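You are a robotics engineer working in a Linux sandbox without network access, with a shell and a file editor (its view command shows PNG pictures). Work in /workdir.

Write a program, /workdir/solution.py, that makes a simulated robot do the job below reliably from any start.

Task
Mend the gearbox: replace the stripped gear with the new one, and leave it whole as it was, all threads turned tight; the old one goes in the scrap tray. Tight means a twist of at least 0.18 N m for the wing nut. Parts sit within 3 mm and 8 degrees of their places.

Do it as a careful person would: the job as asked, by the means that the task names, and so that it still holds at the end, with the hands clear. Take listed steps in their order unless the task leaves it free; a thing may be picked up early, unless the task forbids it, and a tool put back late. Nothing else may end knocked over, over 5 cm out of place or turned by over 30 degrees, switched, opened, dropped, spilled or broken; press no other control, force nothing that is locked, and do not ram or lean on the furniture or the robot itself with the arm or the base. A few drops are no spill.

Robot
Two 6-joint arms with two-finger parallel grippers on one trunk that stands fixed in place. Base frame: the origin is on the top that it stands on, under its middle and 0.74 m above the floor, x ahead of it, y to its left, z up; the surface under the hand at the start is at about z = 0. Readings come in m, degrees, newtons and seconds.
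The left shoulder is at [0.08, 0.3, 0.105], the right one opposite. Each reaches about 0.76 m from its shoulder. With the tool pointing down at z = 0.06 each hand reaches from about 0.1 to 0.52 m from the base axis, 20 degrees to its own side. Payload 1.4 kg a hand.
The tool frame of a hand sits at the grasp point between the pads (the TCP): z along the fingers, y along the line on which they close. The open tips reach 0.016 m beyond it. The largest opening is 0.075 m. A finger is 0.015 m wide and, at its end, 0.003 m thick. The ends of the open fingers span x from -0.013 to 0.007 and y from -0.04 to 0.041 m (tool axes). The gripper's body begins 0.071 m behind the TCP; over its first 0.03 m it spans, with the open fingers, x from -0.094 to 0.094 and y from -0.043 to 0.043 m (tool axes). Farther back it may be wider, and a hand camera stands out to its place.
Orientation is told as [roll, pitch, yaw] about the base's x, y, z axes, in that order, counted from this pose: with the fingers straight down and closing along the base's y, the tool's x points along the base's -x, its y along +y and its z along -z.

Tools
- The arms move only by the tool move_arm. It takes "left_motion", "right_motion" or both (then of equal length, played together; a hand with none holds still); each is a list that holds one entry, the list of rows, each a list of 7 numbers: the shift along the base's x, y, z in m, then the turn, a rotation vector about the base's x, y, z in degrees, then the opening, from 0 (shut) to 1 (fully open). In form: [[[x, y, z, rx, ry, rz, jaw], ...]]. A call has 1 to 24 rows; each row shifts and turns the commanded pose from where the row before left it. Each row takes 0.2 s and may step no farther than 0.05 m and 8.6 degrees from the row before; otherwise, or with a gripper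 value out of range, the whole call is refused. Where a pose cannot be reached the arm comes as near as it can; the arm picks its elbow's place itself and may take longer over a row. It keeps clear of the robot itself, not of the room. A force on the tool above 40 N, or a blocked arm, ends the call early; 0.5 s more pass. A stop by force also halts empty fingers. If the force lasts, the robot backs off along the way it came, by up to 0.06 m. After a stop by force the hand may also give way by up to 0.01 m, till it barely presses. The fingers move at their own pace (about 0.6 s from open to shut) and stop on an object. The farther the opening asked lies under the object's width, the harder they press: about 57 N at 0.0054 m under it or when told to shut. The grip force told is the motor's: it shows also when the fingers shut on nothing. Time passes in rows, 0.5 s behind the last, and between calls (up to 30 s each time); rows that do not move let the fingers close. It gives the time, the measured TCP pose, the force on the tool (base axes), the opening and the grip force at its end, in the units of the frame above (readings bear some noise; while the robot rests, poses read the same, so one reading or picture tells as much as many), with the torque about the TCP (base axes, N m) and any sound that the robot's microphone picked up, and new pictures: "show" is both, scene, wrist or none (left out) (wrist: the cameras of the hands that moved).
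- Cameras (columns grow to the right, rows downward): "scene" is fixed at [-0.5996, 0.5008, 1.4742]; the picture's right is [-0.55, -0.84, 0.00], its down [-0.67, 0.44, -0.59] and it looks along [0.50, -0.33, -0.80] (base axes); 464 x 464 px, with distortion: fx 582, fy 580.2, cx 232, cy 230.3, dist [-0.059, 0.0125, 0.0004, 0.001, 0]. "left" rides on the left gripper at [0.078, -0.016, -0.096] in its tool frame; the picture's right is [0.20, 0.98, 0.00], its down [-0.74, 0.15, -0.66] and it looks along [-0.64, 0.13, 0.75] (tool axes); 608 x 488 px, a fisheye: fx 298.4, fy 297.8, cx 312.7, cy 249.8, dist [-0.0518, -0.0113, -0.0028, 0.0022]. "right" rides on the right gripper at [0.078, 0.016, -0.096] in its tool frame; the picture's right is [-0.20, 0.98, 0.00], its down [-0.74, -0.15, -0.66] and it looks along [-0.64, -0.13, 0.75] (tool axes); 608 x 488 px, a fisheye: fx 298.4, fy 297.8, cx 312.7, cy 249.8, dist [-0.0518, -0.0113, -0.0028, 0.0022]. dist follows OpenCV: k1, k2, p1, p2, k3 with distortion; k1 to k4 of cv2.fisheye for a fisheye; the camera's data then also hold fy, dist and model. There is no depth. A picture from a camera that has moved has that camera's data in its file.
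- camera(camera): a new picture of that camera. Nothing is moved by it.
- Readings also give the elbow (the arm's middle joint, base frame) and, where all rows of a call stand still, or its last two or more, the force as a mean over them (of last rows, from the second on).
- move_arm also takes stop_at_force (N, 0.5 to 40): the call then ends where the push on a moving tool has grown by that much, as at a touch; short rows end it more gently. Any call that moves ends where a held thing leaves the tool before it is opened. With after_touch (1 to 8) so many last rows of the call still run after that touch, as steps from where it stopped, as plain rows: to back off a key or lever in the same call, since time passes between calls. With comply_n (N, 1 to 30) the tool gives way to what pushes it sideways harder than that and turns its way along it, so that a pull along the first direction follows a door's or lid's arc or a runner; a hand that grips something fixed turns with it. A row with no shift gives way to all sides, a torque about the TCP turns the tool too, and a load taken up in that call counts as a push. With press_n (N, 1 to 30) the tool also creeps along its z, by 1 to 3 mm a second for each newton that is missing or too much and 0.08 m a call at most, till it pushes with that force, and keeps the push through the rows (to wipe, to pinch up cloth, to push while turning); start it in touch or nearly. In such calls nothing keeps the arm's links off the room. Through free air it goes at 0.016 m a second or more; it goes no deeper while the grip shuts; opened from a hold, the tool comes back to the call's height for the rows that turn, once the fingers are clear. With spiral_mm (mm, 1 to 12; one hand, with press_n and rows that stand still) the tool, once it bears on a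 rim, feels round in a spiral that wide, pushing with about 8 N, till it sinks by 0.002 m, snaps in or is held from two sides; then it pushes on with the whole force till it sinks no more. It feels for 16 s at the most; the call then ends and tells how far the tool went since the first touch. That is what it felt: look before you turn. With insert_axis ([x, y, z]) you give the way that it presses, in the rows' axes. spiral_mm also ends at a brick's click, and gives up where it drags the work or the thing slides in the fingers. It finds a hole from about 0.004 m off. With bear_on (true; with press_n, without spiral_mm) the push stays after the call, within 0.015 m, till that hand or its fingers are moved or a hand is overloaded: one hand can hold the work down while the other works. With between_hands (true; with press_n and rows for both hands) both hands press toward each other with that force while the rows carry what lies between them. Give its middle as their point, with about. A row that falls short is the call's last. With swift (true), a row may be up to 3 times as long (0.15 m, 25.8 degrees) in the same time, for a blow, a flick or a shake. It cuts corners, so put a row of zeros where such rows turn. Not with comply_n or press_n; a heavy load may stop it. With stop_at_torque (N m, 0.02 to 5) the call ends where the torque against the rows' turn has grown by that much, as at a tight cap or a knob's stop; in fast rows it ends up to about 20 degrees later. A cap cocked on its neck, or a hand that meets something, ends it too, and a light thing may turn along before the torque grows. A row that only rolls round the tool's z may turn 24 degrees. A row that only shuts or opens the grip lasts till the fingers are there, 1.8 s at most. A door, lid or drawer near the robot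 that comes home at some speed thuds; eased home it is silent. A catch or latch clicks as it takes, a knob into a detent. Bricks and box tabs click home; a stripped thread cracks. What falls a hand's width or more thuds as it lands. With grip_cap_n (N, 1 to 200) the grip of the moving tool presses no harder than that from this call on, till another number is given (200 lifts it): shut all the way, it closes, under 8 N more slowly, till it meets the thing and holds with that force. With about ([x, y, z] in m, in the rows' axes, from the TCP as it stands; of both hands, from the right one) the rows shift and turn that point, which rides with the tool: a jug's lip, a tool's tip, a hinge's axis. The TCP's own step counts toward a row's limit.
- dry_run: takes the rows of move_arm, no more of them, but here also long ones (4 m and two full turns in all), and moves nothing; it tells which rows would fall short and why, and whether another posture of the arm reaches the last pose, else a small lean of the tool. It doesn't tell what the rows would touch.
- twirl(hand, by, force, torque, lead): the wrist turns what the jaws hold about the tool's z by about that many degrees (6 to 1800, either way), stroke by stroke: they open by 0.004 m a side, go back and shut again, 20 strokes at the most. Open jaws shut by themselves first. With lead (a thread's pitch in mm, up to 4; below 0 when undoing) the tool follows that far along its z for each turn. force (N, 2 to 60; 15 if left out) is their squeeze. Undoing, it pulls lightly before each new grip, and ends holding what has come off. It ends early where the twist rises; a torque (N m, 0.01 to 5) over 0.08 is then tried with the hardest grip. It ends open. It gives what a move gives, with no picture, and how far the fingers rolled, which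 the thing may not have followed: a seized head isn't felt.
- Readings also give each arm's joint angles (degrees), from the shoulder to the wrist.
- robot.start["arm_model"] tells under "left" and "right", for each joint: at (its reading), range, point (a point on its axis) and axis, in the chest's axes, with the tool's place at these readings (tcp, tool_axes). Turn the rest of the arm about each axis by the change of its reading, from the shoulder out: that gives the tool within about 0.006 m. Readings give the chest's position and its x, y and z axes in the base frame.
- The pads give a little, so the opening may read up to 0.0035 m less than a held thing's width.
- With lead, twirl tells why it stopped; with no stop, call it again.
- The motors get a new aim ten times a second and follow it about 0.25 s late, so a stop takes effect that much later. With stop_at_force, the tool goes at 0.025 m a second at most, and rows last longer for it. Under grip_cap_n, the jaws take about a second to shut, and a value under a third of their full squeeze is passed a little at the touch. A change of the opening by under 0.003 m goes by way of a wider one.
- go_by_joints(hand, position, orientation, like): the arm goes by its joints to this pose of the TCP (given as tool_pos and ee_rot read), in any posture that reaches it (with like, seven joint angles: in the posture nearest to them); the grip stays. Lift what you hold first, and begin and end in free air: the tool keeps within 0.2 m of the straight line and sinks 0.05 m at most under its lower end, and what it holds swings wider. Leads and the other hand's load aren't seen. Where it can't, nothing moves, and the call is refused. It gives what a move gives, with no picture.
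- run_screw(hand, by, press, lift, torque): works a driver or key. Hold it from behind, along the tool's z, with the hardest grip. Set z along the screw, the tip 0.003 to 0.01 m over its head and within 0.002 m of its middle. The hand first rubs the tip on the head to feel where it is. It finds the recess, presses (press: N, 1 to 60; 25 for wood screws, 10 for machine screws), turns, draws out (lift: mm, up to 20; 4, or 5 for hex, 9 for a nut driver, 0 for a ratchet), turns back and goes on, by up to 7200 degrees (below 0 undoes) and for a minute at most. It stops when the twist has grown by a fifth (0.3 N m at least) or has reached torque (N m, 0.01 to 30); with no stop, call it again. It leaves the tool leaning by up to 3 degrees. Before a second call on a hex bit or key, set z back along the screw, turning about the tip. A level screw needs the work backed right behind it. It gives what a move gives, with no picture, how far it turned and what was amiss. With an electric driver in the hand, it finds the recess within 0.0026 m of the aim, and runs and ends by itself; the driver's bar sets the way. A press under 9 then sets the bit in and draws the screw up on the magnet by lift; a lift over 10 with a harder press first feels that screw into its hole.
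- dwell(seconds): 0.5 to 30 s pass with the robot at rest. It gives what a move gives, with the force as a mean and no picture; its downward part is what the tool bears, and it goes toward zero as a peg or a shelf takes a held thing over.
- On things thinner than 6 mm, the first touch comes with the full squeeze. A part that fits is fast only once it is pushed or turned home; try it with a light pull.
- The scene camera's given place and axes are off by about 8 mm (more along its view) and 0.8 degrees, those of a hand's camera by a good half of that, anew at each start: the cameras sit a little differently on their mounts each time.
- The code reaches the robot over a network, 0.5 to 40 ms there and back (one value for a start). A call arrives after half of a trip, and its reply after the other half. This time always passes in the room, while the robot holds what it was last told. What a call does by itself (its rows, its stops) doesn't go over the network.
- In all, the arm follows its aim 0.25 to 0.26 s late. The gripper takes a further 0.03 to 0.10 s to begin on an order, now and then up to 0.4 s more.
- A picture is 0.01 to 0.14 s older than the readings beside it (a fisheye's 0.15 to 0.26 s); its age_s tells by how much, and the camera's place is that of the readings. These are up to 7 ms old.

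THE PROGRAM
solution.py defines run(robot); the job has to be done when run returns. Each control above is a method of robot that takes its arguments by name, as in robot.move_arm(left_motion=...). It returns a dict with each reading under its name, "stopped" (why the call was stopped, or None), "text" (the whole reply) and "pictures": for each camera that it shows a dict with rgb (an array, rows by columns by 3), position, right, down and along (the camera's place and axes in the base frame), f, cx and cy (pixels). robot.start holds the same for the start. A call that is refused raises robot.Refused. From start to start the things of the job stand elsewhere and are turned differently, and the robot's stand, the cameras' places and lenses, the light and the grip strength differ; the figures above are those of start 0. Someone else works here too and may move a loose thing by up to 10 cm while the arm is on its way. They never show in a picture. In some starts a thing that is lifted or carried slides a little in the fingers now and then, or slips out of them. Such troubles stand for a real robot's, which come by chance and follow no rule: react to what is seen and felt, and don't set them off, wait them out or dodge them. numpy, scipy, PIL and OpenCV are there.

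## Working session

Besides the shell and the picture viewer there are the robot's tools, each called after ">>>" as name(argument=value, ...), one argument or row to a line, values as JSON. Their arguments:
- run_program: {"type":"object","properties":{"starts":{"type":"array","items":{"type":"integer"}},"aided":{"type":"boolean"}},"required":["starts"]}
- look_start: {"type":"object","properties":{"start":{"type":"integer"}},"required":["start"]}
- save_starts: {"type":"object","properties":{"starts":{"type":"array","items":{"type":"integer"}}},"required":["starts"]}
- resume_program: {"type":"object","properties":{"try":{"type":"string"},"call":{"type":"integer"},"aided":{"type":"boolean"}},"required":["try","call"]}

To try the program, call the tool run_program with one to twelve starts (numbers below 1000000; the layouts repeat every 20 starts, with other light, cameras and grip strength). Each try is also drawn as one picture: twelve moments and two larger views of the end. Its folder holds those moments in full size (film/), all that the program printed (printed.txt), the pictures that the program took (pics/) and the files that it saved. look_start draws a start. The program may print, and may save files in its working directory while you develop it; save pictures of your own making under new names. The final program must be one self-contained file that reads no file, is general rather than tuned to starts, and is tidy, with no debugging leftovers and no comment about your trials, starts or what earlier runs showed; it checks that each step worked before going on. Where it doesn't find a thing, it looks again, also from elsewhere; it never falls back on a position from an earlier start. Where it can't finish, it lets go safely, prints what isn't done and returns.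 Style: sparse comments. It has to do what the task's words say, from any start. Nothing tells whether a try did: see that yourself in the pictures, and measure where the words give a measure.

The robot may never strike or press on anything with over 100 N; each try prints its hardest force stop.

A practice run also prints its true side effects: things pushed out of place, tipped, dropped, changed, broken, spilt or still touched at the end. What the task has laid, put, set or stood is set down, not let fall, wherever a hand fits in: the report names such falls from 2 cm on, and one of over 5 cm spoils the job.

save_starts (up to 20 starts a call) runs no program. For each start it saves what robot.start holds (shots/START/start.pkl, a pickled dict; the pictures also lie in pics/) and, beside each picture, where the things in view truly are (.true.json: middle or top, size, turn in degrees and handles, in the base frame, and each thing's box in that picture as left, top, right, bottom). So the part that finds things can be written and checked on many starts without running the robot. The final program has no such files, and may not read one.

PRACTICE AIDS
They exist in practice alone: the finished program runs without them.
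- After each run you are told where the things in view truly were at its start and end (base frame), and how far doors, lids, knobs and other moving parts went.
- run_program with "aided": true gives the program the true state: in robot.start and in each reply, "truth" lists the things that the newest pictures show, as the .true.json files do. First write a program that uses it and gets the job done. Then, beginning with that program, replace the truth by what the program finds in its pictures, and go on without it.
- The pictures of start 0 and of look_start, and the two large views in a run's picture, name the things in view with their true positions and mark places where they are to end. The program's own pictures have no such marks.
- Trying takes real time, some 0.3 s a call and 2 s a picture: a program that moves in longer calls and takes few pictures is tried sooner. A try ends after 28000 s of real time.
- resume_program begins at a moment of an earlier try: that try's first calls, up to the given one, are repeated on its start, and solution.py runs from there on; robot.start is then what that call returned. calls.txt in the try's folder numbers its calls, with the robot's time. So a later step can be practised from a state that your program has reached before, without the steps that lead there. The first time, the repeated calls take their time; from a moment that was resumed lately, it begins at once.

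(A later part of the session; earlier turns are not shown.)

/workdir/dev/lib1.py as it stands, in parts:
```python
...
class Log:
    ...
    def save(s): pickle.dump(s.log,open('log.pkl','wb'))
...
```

```bash
cd /workdir && python -c "
from PIL import Image, ImageDraw
names=['394','398','402','406','409','418','421','423','499','581','593','612']
import glob
W=Image.new('RGB',(608*3,488*4))
for i,n in enumerate(names):
    f=glob.glob(f'runs/052_start220/pics/{n}_*.png')[0]
    im=Image.open(f).convert('RGB'); ImageDraw.Draw(im).text((5,5),n,fill='yellow'); W.paste(im,(608*(i%3),488*(i//3)))
W.save('/tmp/m220.png')
"; sed -n 794,1141p solution.py
```

```text
# ---------------------------------------------------------------- the arms

class Trouble(Exception):
    pass


class Lost(Trouble):
    """A part has slipped out of the fingers."""


class Elsewhere(Trouble):
    """A loose part is not where this arm can see and take it."""


class OutOfReach(Trouble):
    def __init__(self, arm, T):
        super().__init__(f'the {arm.side} hand cannot reach {np.round(T[:3, 3], 3)}')


class Misfit(Trouble):
    """A part does not go into its place as it is held."""


class Arm:
    """Moves a hand in the world frame, learning from its camera how far the readings are off.

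    The filter's state: the base's pose, each joint's offset, gain and flex, the camera's mount,
    and a local error that fades as the arm moves on.
    """
    FLEX = np.array([-.36, -.07, -.06, -.13, -.15, -.41])
    FRICTION = np.array([.3, .78, .98, .62, .55, .5]) * DEG
    STIFFNESS = np.array([80., 80, 80, 5, 5, 5])
    SCATTER = np.array([.15, .15, .15, .2, .2, .25]) * DEG
    SLOWNESS = np.array([0, 0, 0, .45, .45, .45])
    LOCAL = spread(.0005, .14)
    CALM = 3  # still rows after which the arm is at rest even in the camera's delayed picture

    def __init__(self, robot, side, gearbox):
        self.robot, self.side, self.chain = robot, side, Chain(robot.start, side)
        self.refer_to(gearbox)
        self.mount, self.outward = mount(side), 1 if side == 'left' else -1
        self.x = np.zeros(36)
        self.P = np.diag(np.r_[.02, .02, .005, np.array([.6, 1.2, 2.5, 1, 1, 1, 3.5, 1.5, 1.5]) * DEG,
                               [.006] * 3, [.012] * 3, np.abs(self.FLEX) * .4, [.0015] * 3, [.25 * DEG] * 3, [0] * 6] ** 2)
        self.P[30:, 30:] = self.LOCAL
        self.drag = np.c_[np.zeros(6), self.FRICTION]
        self.drag_cov = np.array([np.diag([.6 * DEG, .2 * f]) ** 2 for f in self.FRICTION])
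        self.jaw, self.aim, self.adrift, self.load = 1., None, False, 0.
        self.held, self.hold = None, None
        self.read(robot.start)
        self.q_start, self.q_seen = self.q, self.q
        self.senses = np.sign(self.chain.axes[:, 2])

    def refer_to(self, gearbox):
        self.world = inv(gearbox)
        self.base = apply(self.world, self.chain.points[0] * [1, 1, 0])

    def read(self, reply):
        s = self.side
        self.reply, self.width = reply, reply[s + '_width']
        R = Rotation.from_euler('xyz', reply[s + '_ee_rot'], degrees=True).as_matrix() @ DOWN
        self.reading = frame(R, reply[s + '_tool_pos'])
        q = np.radians(reply[s + '_joint angles'])[Chain.JOINTS]
        fine = self.chain.solve(self.reading, q)
        self.q = q if fine is None else fine
        if self.aim is None:
            self.aim, self.q_aim = self.reading, self.q
        self.lag = np.clip(self.q_aim - self.q, -4 * DEG, 4 * DEG)

    @property
    def flex(self):
        return self.FLEX + self.x[18:24]

    def fade(self, q):
        return np.exp(-np.abs(q - self.q_seen).max() / (25 * DEG))

    def camera_at(self, q, lag, x):
        true_q = q + x[6:12] + x[12:18] * (q - self.q_start) + (self.FLEX + x[18:24]) * lag
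        return exp(x[:6]) @ self.world @ self.chain.pose(true_q) @ exp(x[30:] * self.fade(q)) @ self.mount @ exp(x[24:30])

    def tool_at(self, q, lag):
        return self.camera_at(q, lag, self.x) @ inv(self.mount)

    @property
    def tool(self):
        return self.tool_at(self.q, self.lag)

    @property
    def carried(self):
        return self.tool @ self.hold

    def joints_for(self, T, q, lag=0.):
        for _ in range(3):
            q = self.chain.solve(self.chain.pose(q) @ inv(self.tool_at(q, lag)) @ T, q)
            if q is None:
                return None
        return q

    def room(self, T):
        """How far the joints stay from their limits at this pose; below zero where it is out of reach."""
        bearing = self.bearing(T[:3, 3])
        q = self.joints_for(T, self.q_start + self.senses * [bearing - yaw_of(self.world), 0, 0, 0, 0, wrap(heading(T) - bearing)])
        return -1. if q is None else self.chain.room(q) - 2.5 * DEG

    def passes(self, poses):
        """Whether the arm gets through these poses without meeting a limit or the robot's body."""
        rows, last, q = [], self.aim, self.q
        for T in poses[::-(len(poses) // 20 + 1)][::-1]:
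            q = self.joints_for(T, q)
            if q is None or self.chain.room(q) < DEG:
                return False
            S = self.chain.pose(q + self.lead(q))
            rows.append([*(S - last)[:3, 3].tolist(), *np.degrees(rotvec(S[:3, :3] @ last[:3, :3].T)).tolist(), 1.])
            last = S
        return 'fall short' not in self.robot.dry_run(**{self.side + '_motion': [rows]})['text']

    def bearing(self, p):
        return np.arctan2(p[1] - self.base[1], p[0] - self.base[0])

    def polar(self, r, bearing, z):
        return self.base + [r * np.cos(bearing), r * np.sin(bearing), z]

    def facing(self, p, tilt=0., spin=0.):
        """The pose at p with the fingers tilted away from the arm's base."""
        return hand(p, self.bearing(p) + spin, tilt)

    def leaning(self, T):
        """The pose with the fingers leaned outward as far as it takes to be within reach."""
        a = self.bearing(T[:3, 3])
        for lean in np.arange(0, 46, 2) * DEG:
            S = frame(rot([lean * np.sin(a), -lean * np.cos(a), 0]) @ T[:3, :3], T[:3, 3])
            if self.room(S) > 0:
                return S
        raise OutOfReach(self, T)

    # seeing

    def snap(self):
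        view = View(self.robot.camera(camera=self.side)['pictures'][self.side])
        for body in Fingers(self.width).bodies():
            view.block(apply(inv(self.mount), body))
        view.T = self.camera_at(self.q, self.lag, self.x)
        return view

    def measure_mount(self, picture):
        """Finds how the camera sits on the hand from the fingers in its picture."""
        view, nominal = View(picture), mount(self.side)
        cov = adjoint(nominal) @ spread([.004, .004, .007], .5) @ adjoint(nominal).T
        fits = [Fit(view, Fingers(self.width), inv(nominal), cov, start=frame(p=shift) @ inv(nominal))
                for shift in grid(span(.01, .005), span(.01, .005), span(.012, .006))]
        self.mount = inv(max(fits, key=lambda fit: fit.score).C)

    def forget(self):
        """Fades the local error by the way that the arm has come since it was last measured."""
        fade = self.fade(self.q)
        self.x[30:] *= fade
        self.P[30:] *= fade
        self.P[:, 30:] *= fade
        self.P[30:, 30:] += self.LOCAL * (1.02 - fade ** 2)
        self.q_seen = self.q

    def touch(self, level):
        """Corrects the arm's model by the height of the surface that the fingertips rest on."""
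        tips = np.vstack([Fingers(self.width).points(side, Fingers.TIP, Fingers.HEEL) for side in (1, -1)])
        off = level - apply(self.tool, tips)[:, 2].min()
        if -.012 < off < .006:
            self.forget()
            self.x[30:33] += self.tool[2, :3] * off

    def locate(self, view, shape, others=(), search=False):
        """Corrects the view's pose, and the arm's model, by the gearbox in the picture."""
        self.forget()
        C0 = inv(self.camera_at(self.q, self.lag, self.x))
        H = np.transpose([log(inv(C0) @ inv(self.camera_at(self.q, self.lag, self.x + d))) for d in np.eye(36) * 1e-4]) / 1e-4
        cov = H @ self.P @ H.T
        if search:
            turns = np.tile(np.eye(4), (31 * 31 * 5, 1, 1))
            turns[:, :3, :3] = Rotation.from_rotvec(grid(span(15, 1), span(15, 1), span(5, 2.5)), degrees=True).as_matrix()
            C, _ = match_gearbox(view, yellowness(view), turns @ C0)
            fits = [Fit(view, shape, C0, cov, others, (10, 7, 4, 2, 1.5, 1.2), frame(p=[0, 0, dz]) @ C) for dz in (0, -.012, .012)]
        else:
            fits = [Fit(view, shape, C0, cov, others, s) for s in ((3, 2, 1.2), (8, 5, 3, 2, 1.2))]
        fit = max(fits, key=lambda f: f.score)
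        if fit.score < .4 or fit.count < 40:
            return False
        info = fit.info @ np.linalg.inv(np.eye(6) + spread(.0001, .04) @ fit.info)
        seen = log(inv(C0) @ fit.C)
        gain = self.P @ H.T @ np.linalg.inv(cov)
        self.x += gain @ seen
        self.P -= gain @ (cov - np.linalg.inv(np.linalg.inv(cov) + info)) @ gain.T
        self.P = (self.P + self.P.T) / 2
        for _ in range(2):
            self.x += gain @ (seen - log(inv(C0) @ inv(self.camera_at(self.q, self.lag, self.x))))
        view.T = inv(fit.C)
        return True

    # moving

    def send(self, aims, hold=0, opening=None, **options):
        """Runs through these joint aims, one row each, after setting the fingers. False if stopped short."""
        rows, last = [], self.aim
        if opening is not None:
            self.jaw = float(np.clip(opening / .075, 0, 1))
            rows.append([0.] * 6 + [self.jaw])
        for q in aims:
            q = np.clip(q, *(self.chain.limits + [.2 * DEG, -.2 * DEG]).T)
            T = self.chain.pose(q)
            shift, turn = T[:3, 3] - last[:3, 3], np.degrees(rotvec(T[:3, :3] @ last[:3, :3].T))
            n = int(max(norm(shift) / .049, norm(turn) / 8.5) / (3 if options.get('swift') else 1)) + 1
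            rows += [[*(shift / n).tolist(), *(turn / n).tolist(), self.jaw]] * n
            last, self.q_aim = T, q
        self.aim = last
        rows += [[0.] * 6 + [self.jaw]] * hold
        for i in range(0, len(rows), 24):
            reply = self.robot.move_arm(**{self.side + '_motion': [rows[i:i + 24]]}, **options)
            short = bool(reply['stopped']) or any('out of reach' in key for key in reply)
            if short:
                self.aim, self.adrift = None, True
            self.read(reply)
            if self.held and self.width < self.held.width - .004:
                raise Lost(f'the {self.held.name} has slipped out of the fingers')
            if short:
                return False
        return True

    def anchor(self):
        """After a stop the commanded pose is only roughly known; an absolute move on the spot fixes it again."""
        q = np.clip(self.q + self.lead(self.q), *(self.chain.limits + [.5 * DEG, -.5 * DEG]).T)
        T = self.chain.pose(q)
        angles = Rotation.from_matrix(T[:3, :3] @ DOWN.T).as_euler('xyz', degrees=True)
        try:
            reply = self.robot.go_by_joints(hand=self.side, position=T[:3, 3].tolist(), orientation=angles.tolist(),
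                                            like=self.reply[self.side + '_joint angles'])
        except self.robot.Refused:
            return
        self.aim, self.q_aim, self.adrift = None if reply['stopped'] else T, q, bool(reply['stopped'])
        self.read(reply)

    def lead(self, q, way=0., press=0.):
        """How far each joint's aim has to be from q to bear the load, press down and move that way."""
        lever = self.chain.walk(q + self.x[6:12])[1][2]
        return self.drag[:, 0] + way * self.drag[:, 1] + lever * (self.load - press) / self.STIFFNESS

    def learn(self, way, missing, distance, speed):
        """Updates each joint's bias and friction by what a free move has fallen short."""
        self.drag_cov[:, 0, 0] += (.05 * DEG) ** 2 + min(.01 * distance, .3 * DEG) ** 2
        for j in np.flatnonzero(way):
            h, P = np.array([1, way[j]]), self.drag_cov[j]
            s = h @ P @ h + self.SCATTER[j] ** 2 + (.1 * speed[j]) ** 2
            gain = P @ h / s
            self.drag[j] += gain * np.clip(missing[j], -2.5 * s ** .5, 2.5 * s ** .5)
            P -= np.outer(gain, gain) * s

    def move(self, *poses, step=.03, hold=CALM, free=True, press=0., **options):
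        """Moves straight from pose to pose. free: nothing touches, so what is missing at the end is friction."""
        last, path = self.tool, [self.q]
        for T in poses:
            d = log(inv(last) @ T)
            n = int(max(norm(d[:3]) / step, norm(d[3:]) / (step * 220 * DEG))) + 1
            for t in np.arange(1, n + 1) / n:
                path.append(self.joints_for(blend(last, T, t), path[-1]))
                if path[-1] is None or self.chain.room(path[-1]) < .3 * DEG:
                    raise OutOfReach(self, T)
            last = T
        path = np.array(path)
        path[0] += self.flex * self.lag
        turns = np.array([path[min(i + 2, len(path) - 1)] - path[max(0, min(i, len(path) - 4))] for i in range(len(path) - 1)])
        ways = np.sign(turns) * (np.abs(turns) > .1 * DEG)
        leads = np.array([self.lead(q, way, press) for q, way in zip(path[1:], ways)])
        goals = path[1:] - self.flex * leads
        ahead = np.vstack([(path[2:] - path[:-2]) / 2 * self.SLOWNESS, np.zeros(6)])
        done = self.send(goals + leads + ahead, hold, **options)
        if done and free:
            self.learn(ways[-1], goals[-1] - self.q, norm(path[-1, :4] - path[0, :4]), path[-1] - path[-2])
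        return done

    def route(self, T, floor):
        """Poses that swing round the arm's base to T, keeping the TCP above floor(p) on the way."""
        start = self.tool
        ends = np.array([[norm((S[:3, 3] - self.base)[:2]), self.bearing(S[:3, 3]), S[2, 3]] for S in (start, T)])
        spins = [wrap(heading(S) - a) for S, a in zip((start, T), ends[:, 1])]
        untwisted = [S @ frame(S[:3, :3].T @ rot([0, 0, -a - s]) @ S[:3, :3]) for S, a, s in zip((start, T), ends[:, 1], spins)]
        count = int(max(norm((T - start)[:2, 3]) / .028, abs(spins[1] - spins[0]) / (15 * DEG))) + 2
        poses = []
        for t in np.linspace(0, 1, count):
            r, a, z = ends[0] + t * (ends[1] - ends[0])
            p = self.polar(r, a, z)
            p[2] = max(z, floor(p))
            R = rot([0, 0, a + spins[0] + t * (spins[1] - spins[0])]) @ blend(*untwisted, t)[:3, :3]
            poses.append(self.leaning(frame(R, p)))
        rising = [self.leaning(blend(start, poses[0], t)) for t in (.33, .67)] if poses[0][2, 3] > start[2, 3] + .02 else []
        sinking = [self.leaning(blend(poses[-1], T, t)) for t in (.33, .67)] if poses[-1][2, 3] > T[2, 3] + .02 else []
        return [*rising, *poses, *sinking, T]

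    def error(self, T):
        here = self.tool
        return np.r_[T[:3, 3] - here[:3, 3], rotvec(T[:3, :3] @ here[:3, :3].T)]

    def settle(self, T, within=.0007, tries=6, height=.8):
        """Closes in on a pose. Each joint that moves stops a little at random, so as few as possible do."""
        weight = np.array([1, 1, height, .025, .025, .04])
        for _ in range(tries):
            e = self.error(T) * weight
            if norm(e) < within:
                return True
            J = self.world_jacobian() * weight[:, None]
            e -= J @ (self.flex * (self.lead(self.q) - self.lag))
            options = []
            for use in grid(*[(0, 1)] * 6)[1:]:
                d = np.linalg.lstsq(J * use, e, rcond=1e-6)[0] * use
                options.append((norm(J @ d - e) ** 2 + norm(J * use * self.SCATTER) ** 2, d))
            d = min(options, key=lambda option: option[0])[1]
            way = np.sign(d)
            goal = self.q + d - self.flex * way * self.drag[:, 1]
            self.send([goal + self.lead(goal, way)], 2)
            self.learn(way, goal - self.q, 0, d)
        return norm(self.error(T) * weight) < 2 * within

    def world_jacobian(self):
        R = self.world[:3, :3]
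        J = self.chain.walk(self.q + self.x[6:12])[1]
        return np.vstack([R @ J[:3], R @ J[3:]])

    def dip(self, T, above, below, within=.0006):
        """Goes down through T from above it to below it, by the shoulder alone for a true aim."""
        q = self.joints_for(T, self.q)
        if q is None:
            raise OutOfReach(self, T)
        rise = np.eye(6)[1] / self.chain.walk(q)[1][2, 1]
        over = self.tool_at(q + rise * above, 0.)
        self.settle(over, within, height=.4)
        if norm(self.error(over)[:2]) > .005:
            return False
        start, way = self.q + self.flex * (self.lag - self.lead(self.q)), -np.sign(rise)
        depth = self.tool[2, 3] - T[2, 3] + below
        goals = [start - rise * d for d in np.linspace(0, depth, int(depth / .003) + 2)[1:]]
        done = self.send([q + self.lead(q, way) for q in goals], self.CALM)
        return done

    def rest(self, hold=0, **options):
        """Takes the strain off the joints."""
        return self.send([self.q + self.lead(self.q)], hold, **options)

    def grip(self, opening, **options):
        return self.send([], opening=opening, **options)


# ---------------------------------------------------------------- the job
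```

View /tmp/m220.png

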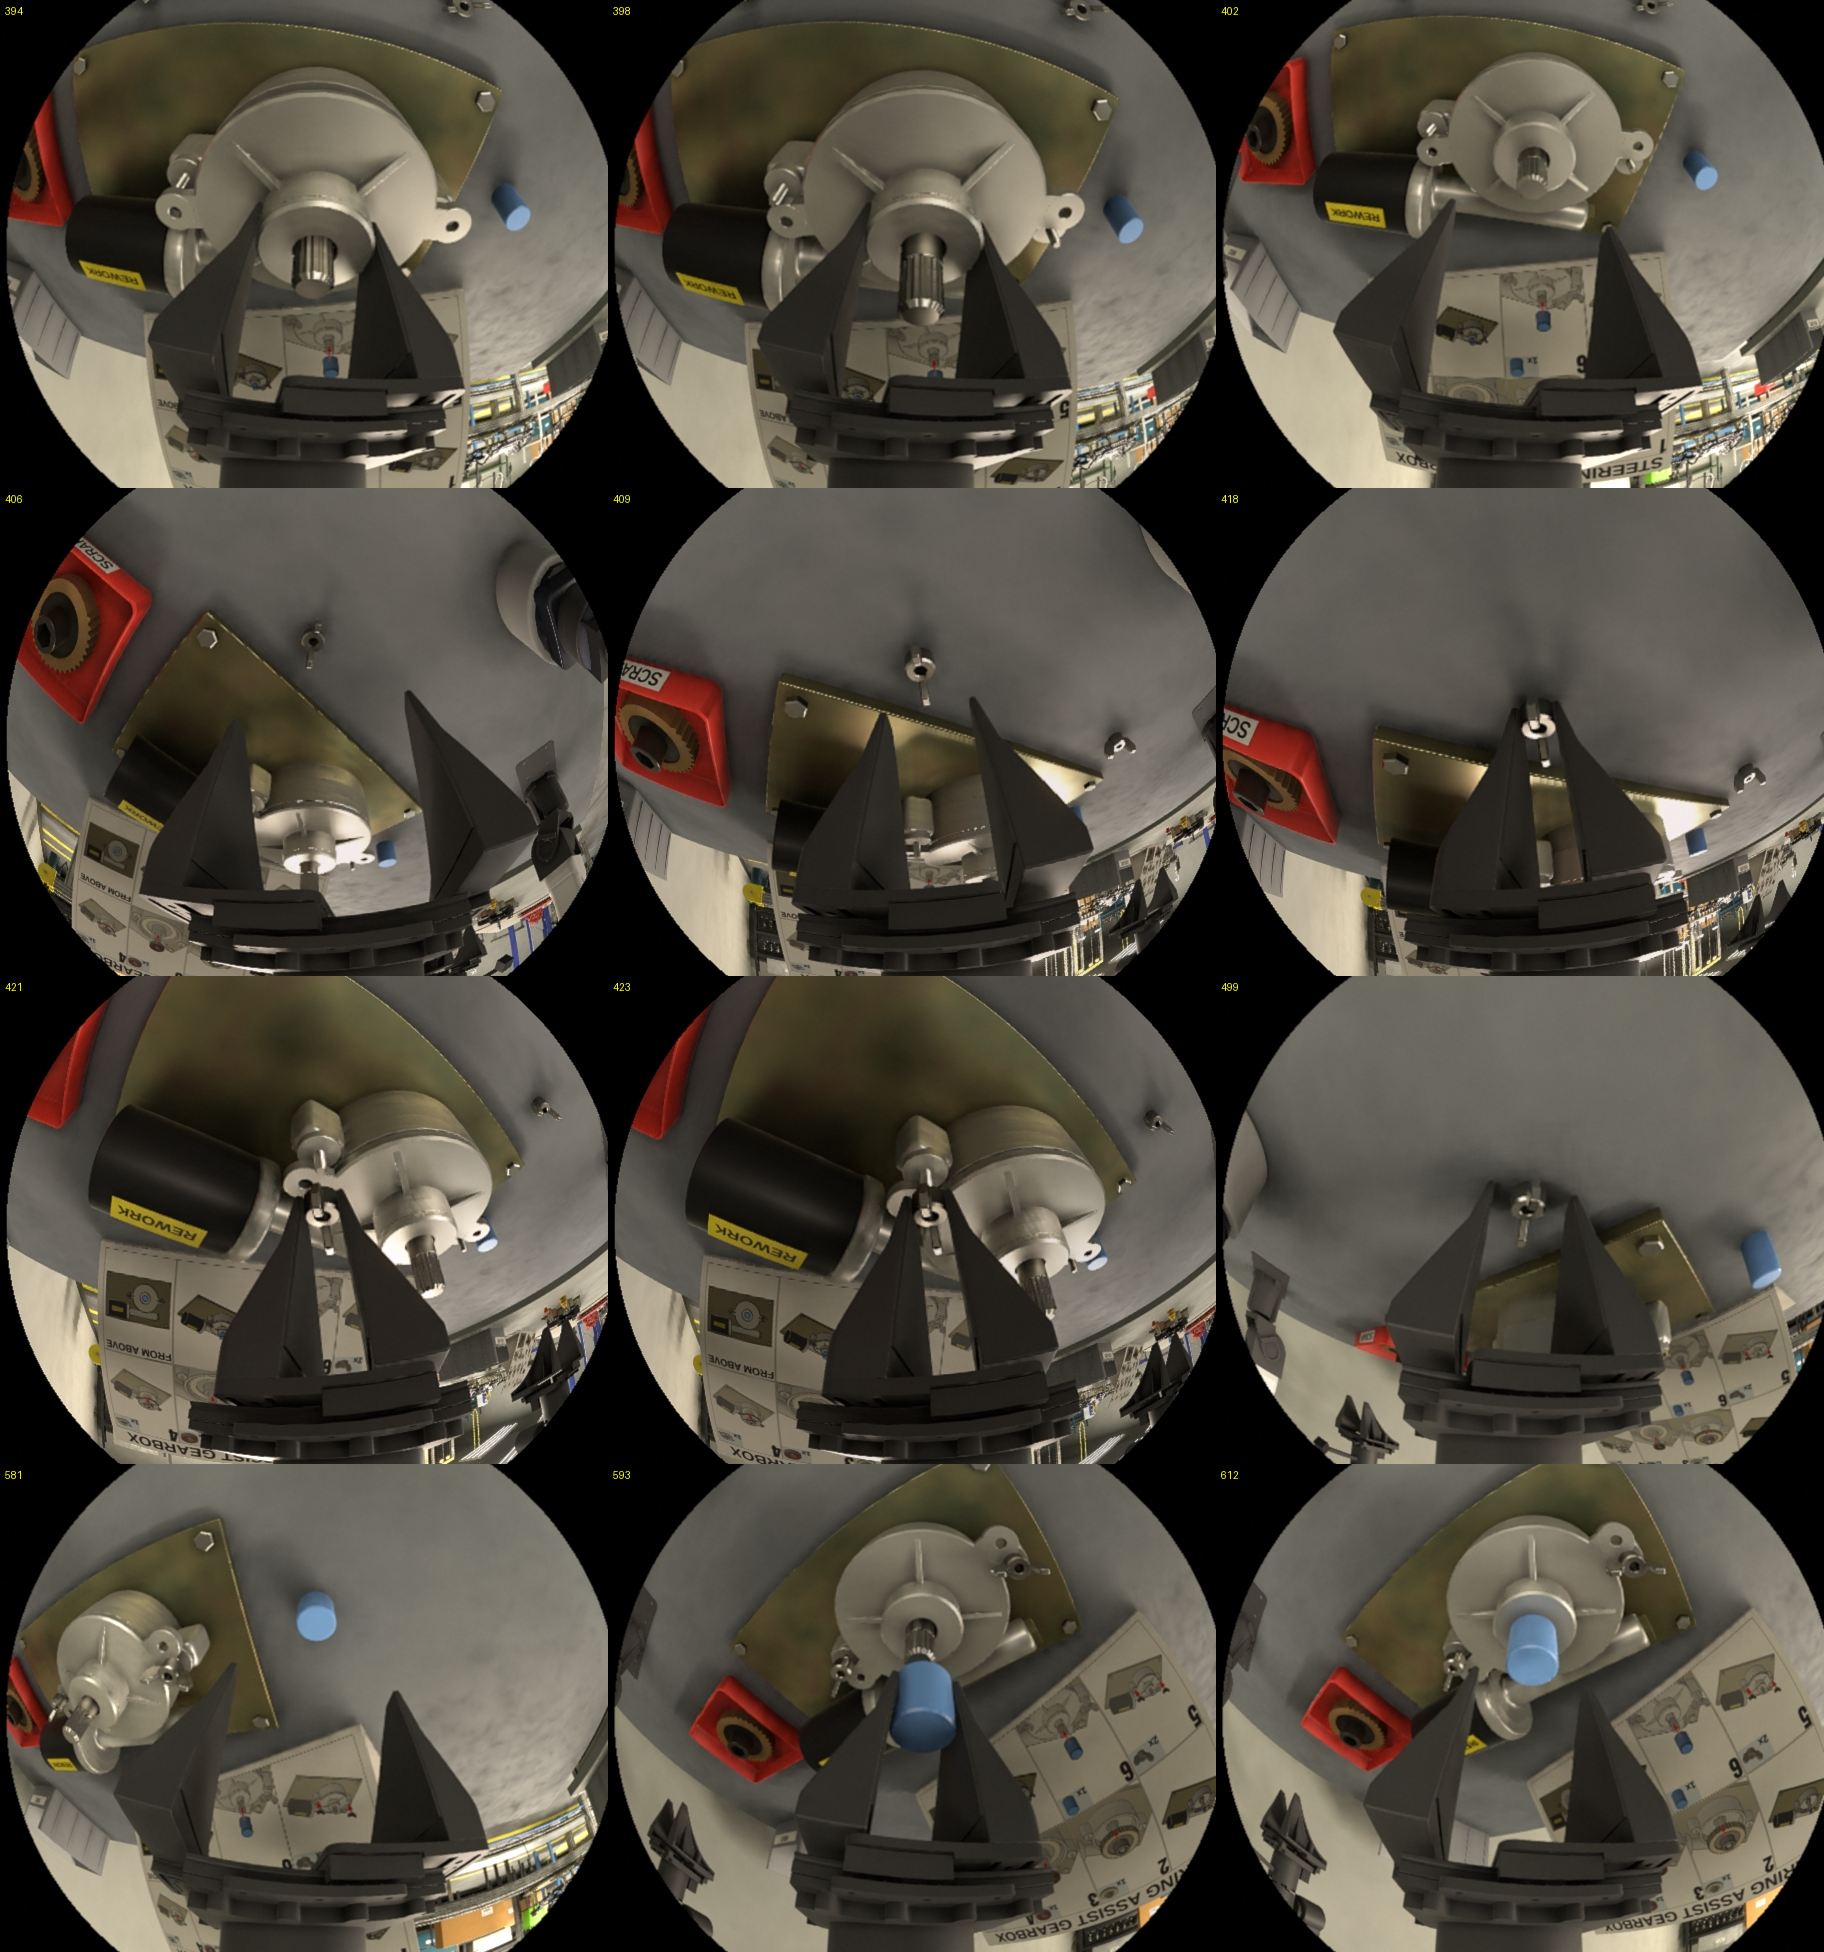

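```bash
cd /workdir; cat dev/ld.py; sed -n '/^class Fit/,/^# -------/p' solution.py; sed -n '/^def find_on_shaft/,/^def /p;/^def find_turn/,/^def /p;/^def refit/,/^def /p;/^class Part/,/^class /p;/^class Gearbox/,/^class /p' solution.py; sed -n '/def take(self/,/def park/p' solution.py | head -170
```

```text
import sys,json,glob,pickle,os,time
for _f in sorted(glob.glob('/workdir/src/[a-e]_*.py')): exec(compile(open(_f).read(),_f,'exec'))
np.set_printoptions(precision=4,suppress=True,linewidth=200)
def loadpic(f):
    d=json.load(open(f[:-4]+'.json')); d['rgb']=cv2.imread(f)[:,:,::-1].copy(); return d
def shot(s): return pickle.load(open(f'/workdir/shots/{s}/start.pkl','rb'))
def truth(s):
    out={}
    for c in ['left','right','scene']:
        for t in json.load(open(f'/workdir/shots/{s}/pics/000_{c}.true.json'))['things']: out.setdefault(t['name'],t); out[t['name']].update(t)
    return out
def draw(view,fits=(),sc=2,blind=False,flip=True,crop=None,shapes=(),gam=1):
    rgb=view.rgb if gam==1 else (255*(view.rgb/255.)**gam).astype(np.uint8)
    im=cv2.resize(rgb[:,:,::-1],None,fx=sc,fy=sc,interpolation=cv2.INTER_CUBIC)
    if blind:
        c,_=cv2.findContours(cv2.resize(view.blind,None,fx=sc,fy=sc,interpolation=cv2.INTER_NEAREST),cv2.RETR_LIST,cv2.CHAIN_APPROX_NONE); cv2.drawContours(im,c,-1,(255,255,0),1)
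    for F in fits:
        if F is None or not F.count or not F.edges.count: continue
        e=F.edges
        for u,w in zip(view.pixels(apply(F.C,e.X)),F.merit):
            p=(u+.5)*sc-.5; cv2.circle(im,tuple((p*8).astype(int)),8,(0,255,0) if w>.3 else (0,0,255),-1,cv2.LINE_AA,3)
    for X in shapes:
        for u in view.project(X):
            p=(u+.5)*sc-.5; cv2.circle(im,tuple((p*8).astype(int)),6,(255,0,255),-1,cv2.LINE_AA,3)
    if crop is not None:
        (u,v),h=crop; im=cv2.getRectSubPix(im,(int(2*h*sc),int(2*h*sc)),(float((u+.5)*sc-.5),float((v+.5)*sc-.5)))
    return np.ascontiguousarray(im[::-1,::-1]) if flip and view.fisheye else im
def sheet(ims,cols,out='/tmp/m.png',names=None):
    h=max(i.shape[0] for i in ims); w=max(i.shape[1] for i in ims); rows=(len(ims)+cols-1)//cols
    M=np.zeros((rows*h,cols*w,3),np.uint8)
    for k,i in enumerate(ims):
        i=i.copy()
        if names: cv2.putText(i,str(names[k]),(3,14),0,.5,(0,255,255),1)
        M[k//cols*h:k//cols*h+i.shape[0],k%cols*w:k%cols*w+i.shape[1]]=i
    cv2.imwrite(out,M)
def dev_note(*a): pass
def dev_view(*a): pass
def dev_fit(*a): pass
def lastrun(k=-1): return sorted(glob.glob('/workdir/runs/*'),key=os.path.getmtime)[k]
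class Run:
    def __init__(s,run):
        s.dir=run if run.startswith('/') else '/workdir/runs/'+run.replace('runs/',''); d=pickle.load(open(s.dir+'/log.pkl','rb')); s.log=d['log']; s.views=d['views']
        fs={c:sorted(glob.glob(f'{s.dir}/pics/*_{c}.png'),key=lambda f:int(os.path.basename(f).split('_')[0])) for c in ['left','right','scene']}
        for c in fs:
            vs=[v for v in s.views if v['side']==c]
            for v,f in zip(vs[::-1],fs[c][::-1]): v['file']=f
    def view(s,i):
        d=s.views[i]; v=View(loadpic(d['file'])); v.T=d['T']; v.d=d
        if d['side']!='scene':
            for b in Fingers(d['width']).bodies(): v.block(apply(inv(d['mount']),b))
        return v
    def draw(s,i,sc=1,fits=True,at=None,h=120,gam=1,shapes=()):
        v=s.view(i); im=draw(v,(),sc,flip=False,gam=gam,shapes=shapes)
        for f in v.d['fits'] if fits else []:
            for u,w in zip(f['uv'],f['merit']):
                p=(u+.5)*sc-.5; cv2.circle(im,tuple((p*8).astype(int)),7,((0,255,0) if f['name']=='box' else (255,255,0)) if w>.3 else (0,0,255),-1,cv2.LINE_AA,3)
        if at is not None:
            u=v.project(np.array(at,float)) if len(at)==3 else at; im=cv2.getRectSubPix(im,(int(2*h*sc),int(2*h*sc)),(float((u[0]+.5)*sc-.5),float((u[1]+.5)*sc-.5)))
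        return np.ascontiguousarray(im[::-1,::-1]) if v.fisheye else im
    def show(s,ids=None,cols=3,**kw):
        ids=range(len(s.views)) if ids is None else ids; sheet([s.draw(i,**kw) for i in ids],cols,names=[f"{i} n{s.views[i]['n']} "+' '.join(f"{f['name']} {f['score']:.2f}" for f in s.views[i]['fits']) for i in ids])
def mark(f):
    if 'Job' not in globals(): exec(compile(open('/workdir/src/f_job.py').read(),'f_job','exec'),globals())
    class U(pickle.Unpickler):
        def persistent_load(s,k): return None if k=='robot' else globals()[k]
    return U(open(glob.glob('/workdir/runs/'+f)[0],'rb')).load()
class Fit:
    """Pulls a shape onto the picture's edges. In the camera's frame, C0 and cov tell where it is expected
    and others are what may hide it."""

    def __init__(self, view, shape, C0, cov, others=(), sigmas=(4, 2, 1.2, 1.2), start=None):
        prior = np.linalg.inv(cov)
        self.C, self.score, self.count = C0 if start is None else start, 0., 0
        for sigma in sigmas:
            edges = Edges(view, shape, self.C, int(2 * sigma + 2), others)
            if edges.count < 6:
                self.score = 0.
                return
            x, x0 = np.zeros(6), log(inv(C0) @ self.C)
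            for _ in range(6):
                offset, weight = edges.match(x, sigma)
                weight = weight * .3 / max(1, sigma / 2) ** 2
                self.info = edges.J.T @ (edges.J * weight[:, None])
                x = np.linalg.solve(self.info + prior, edges.J.T @ (weight * offset) - prior @ x0)
            self.C = self.C @ exp(x)
            self.score, self.count = edges.match(x, 1.2)[1].mean(), edges.count


# ---------------------------------------------------------------- shapes
class Gearbox:
    """The housing on its plate, with the parts that sit on it."""

    def __init__(self, parts=()):
        self.parts = [Placed(part, part.pose) for part in parts]
        self.covered = any(isinstance(part, Cover) for part in parts)
        self.housing = Drum(.0602, PLATE_TOP, .05)
        self.motor = Drum(.0351, -.185, -.088, frame(LYING, (.0705, 0, .0466)))
        self.solids = [self.housing, *Shaft.solids, self.motor, Drum(.039, -.088, -.075, self.motor.T),
                       Drum(.015, -.075, .06, frame(LYING, (.068, 0, .04))), Drum(.061, .05, .056),
                       Block(corners((-.012, .012), (-.085, .085), (PLATE_TOP, .055))), *self.parts]

    def curves(self, eye):
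        out = [*slab(PLATE, .0066, PLATE_TOP, eye, -BLUER),
               circle(.0602, PLATE_TOP, step=.0019), *self.housing.sides(eye, .0015), *self.motor.sides(eye, .002),
               *moved([circle(.0351, -.185, step=.0022)], self.motor.T),
               *outline(corners((.06, .0808), (-.1681, -.1071), [.0832])[[0, 2, 3, 1]], .0014),
               *Shaft.solids[0].sides(eye), circle(.0063, SHAFT_TOP, step=.0005)]
        if not self.covered:
            out += [circle(r, .056, step=.0014) for r in (.061, .054)]
            out += [circle(.0115, .056, at, .0007) for at in STUDS]
        return out + [curve for part in self.parts if part.shape.landmark for curve in part.curves(eye)]


class Tray:
class Part:
    """A loose part: its frame lies at the middle of its underside, and it looks the same after a turn of period.

    It is held with the fingertips at height tip, where the fingers read width, give or take leeway.
    After a fall it is sought at these slants, and a fit counts if it has least_edges points in view.
    """
    period, landmark, weight, grasps_apart = 0., True, 0., 15 * DEG
    slants, least_edges, leeway, tipped = range(0, 61, 15), 60, .003, False

    def __init__(self, name, seat):
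        self.name, self.seat, self.pose, self.fallen = name, seat, seat, False

    def grasp(self, yaw, tilt):
        """The tool's pose in the part's frame."""
        T = hand([0, 0, 0], yaw, tilt) @ frame(p=-PAD)
        return raised(T, self.tip - apply(T, [Fingers.TIP, Fingers.HEEL])[:, 2].min())

    def droop(self, lean):
        """How far it reaches below its origin when it leans that much."""
        return self.radius * np.sin(lean) - min(0, self.height * np.cos(lean))


class Cap(Part):
def refit(view, part, T, others=(), turn_deg=4):
    """The best fit of a part that lies roughly at the pose T."""
    cov, C = spread([.008, .008, .012], [10, 10, turn_deg if part.period else .01]), inv(view.T) @ T
    return best_of(part, [Fit(view, part, C, cov, others, sigmas) for sigmas in ((3, 2, 1.2, 1.2), (7, 5, 3, 2, 1.2, 1.2))])


def right_way_round(view, cap, T):
def find_on_shaft(view, part, others=()):
    """The best fit of a part that is anywhere on its shaft or stud."""
    top, yaws = STUD_TOP if isinstance(part, Nut) else SHAFT_TOP, np.arange(0, part.period + 1e-6, 5 * DEG)
    poses = np.array([place(*part.seat[:2, 3], z, yaw) for z, yaw in grid(np.arange(part.seat[2, 3], top, .001), yaws)])
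    C = inv(view.T) @ poses[match_edges(view, part, poses, .001, 250).argmax()]
    return Fit(view, part, C, spread([.0007, .0007, .003], [1, 1, 4 if part.period else .01]), others, (3, 2, 1.2, 1.2))


def find_turn(view, nut):
def find_turn(view, nut):
    """How a wing nut is turned on its stud."""
    poses = place(*nut.pose[:3, 3]) @ places(span(.002, .001), span(.002, .001), np.arange(0, np.pi, 5 * DEG))
    return yaw_of(poses[match_edges(view, nut, poses, .001, 250).argmax()])


def find_tray(view, near, reach):
    def take(self, arm, part):
        arm.held, arm.hold, part.fallen = part, centred(inv(arm.tool) @ part.pose), False
        self.move_to([], part)

    def move_to(self, group, part):
        for old in (self.mounted, self.loose):
            if part in old:
                old.remove(part)
        group.append(part)

    def let_go(self, arm, rise):
        part, arm.load = arm.held, 0.
        arm.rest()
        part.pose, arm.held = arm.carried, None
        arm.grip(part.opening)
        arm.move(arm.leaning(raised(arm.tool, rise)), step=.012, free=False)

    def take_off(self, arm, part):
        z = part.pose[2, 3]
        T = place(z=z) @ part.grasp(*self.stance(arm, part))
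        self.go(arm, arm.leaning(raised(T, max(.035, .137 - z - part.tip))), opening=part.opening)
        self.look(arm)
        for _ in range(3):
            arm.move(T, step=.012)
            self.look(arm)
            if self.close_on(arm, part, T):
                break
            arm.move(arm.leaning(raised(T, .03)), step=.012)
        else:
            raise Trouble(f'the fingers do not get hold of the {part.name}')
        self.look(arm)
        arm.load = part.weight
        self.draw_up(arm, raised(T, SHAFT_TOP - z))

    def draw_up(self, arm, T):
        """Lifts the held part past the pose T, where it leaves the shaft."""
        for extra in (.013, .018, .025):
            arm.move(arm.leaning(raised(T, extra)), step=.008, free=False)
            self.look(arm)
            if arm.carried[2, 3] > SHAFT_TOP + .006:
                return
        raise Trouble(f'the {arm.held.name} does not come off the shaft')

    def free_spots(self, arm, part):
        """Places on the table or the plate where the part can wait, the best first."""
        things = np.vstack([np.array(self.obstacles(part))[:, :3], FOOTPRINT])
        if self.kept_free is not None and part is not self.cover and self.cover in self.mounted:
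            things = np.vstack([things, [*self.kept_free[:2], self.cover.radius]])
        spots = []
        for r, degrees in grid(np.arange(.18, .39, .02), np.arange(-60, 121, 5)):
            p = self.aside(arm, r, degrees)
            edge = inside(PLATE, p)
            p[2] = PLATE_TOP * (edge > 0)
            gap = min((np.hypot(*(things[:, :2] - p[:2]).T) - things[:, 2]).min(), abs(edge) + .015) - max(part.radius, .03)
            if gap > .02 and inside(WORK_AREA, p) > 0 and WORK_AREA[0][0] + part.radius < p[0] < .06 - part.radius:
                cramped = max(0, .24 - r) + max(0, p[0])
                spots.append((.5 * norm(p) - 2 * min(gap, .06) + abs(r - .29) + 3 * cramped + 10 * p[2], p))
        return (p for _, p in sorted(spots, key=lambda spot: spot[0]) if self.is_clear(p, part.radius + .012))

    def is_clear(self, spot, radius):
        if any(norm(spot - bump) < .08 for bump in self.bumps):
            return False
        for view in sorted(self.views, key=lambda view: norm(view.T[:3, 3] + .2 * view.T[:3, 2] - spot))[:3]:
            edges = clutter(view, spot, radius)
            if edges is not None:
                return edges < .45
        return False

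    def upright(self, arm, p, facing):
        """The tool's pose at about that heading that stands the held part at p, as upright as the hand's lean allows."""
        T = inv(arm.hold)
        excess = max(0, slant(T) - MOST_LEAN)
        T = frame(rot(T[:3, 1] * np.copysign(excess, -T[2, 0])), arm.held.droop(excess) * UP) @ T
        return place(*p, wrap(facing - heading(T))) @ T

    def set_down(self, arm, p):
        part = arm.held
        T = self.choose(arm, part, [(.008 * abs(spin) ** 1.5, self.upright(arm, p, arm.bearing(p) + spin)) for spin in span(100, 20) * DEG])
        if T is None:
            return False
        self.go(arm, arm.leaning(raised(T, .025)))
        self.look(arm)
        T = self.upright(arm, p, heading(T))
        arm.move(raised(T, -.005), step=.005, free=False)
        if arm.tool[2, 3] > T[2, 3] + .012:
            self.bumps.append(p)
            return False
        self.let_go(arm, .05)
        self.loose.append(part)
        part.fallen = bool(part.slants) and slant(arm.hold) > MOST_LEAN
        self.seek(self.look(arm), part, p, .05 if part.fallen else .015)
        return True

    def park(self, arm):
```

```bash
cd /workdir && python -c "
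from PIL import Image, ImageDraw
names=['370','373','375','381','383','387','391','394']
import glob
W=Image.new('RGB',(456*4,366*2))
for i,n in enumerate(names):
    f=glob.glob(f'runs/052_start220/pics/{n}_*.png')[0]
    im=Image.open(f).convert('RGB').resize((456,366)); ImageDraw.Draw(im).text((5,5),n,fill='yellow'); W.paste(im,(456*(i%4),366*(i//4)))
W.save('/tmp/m220b.png')
"; nproc
```

```text
2
```

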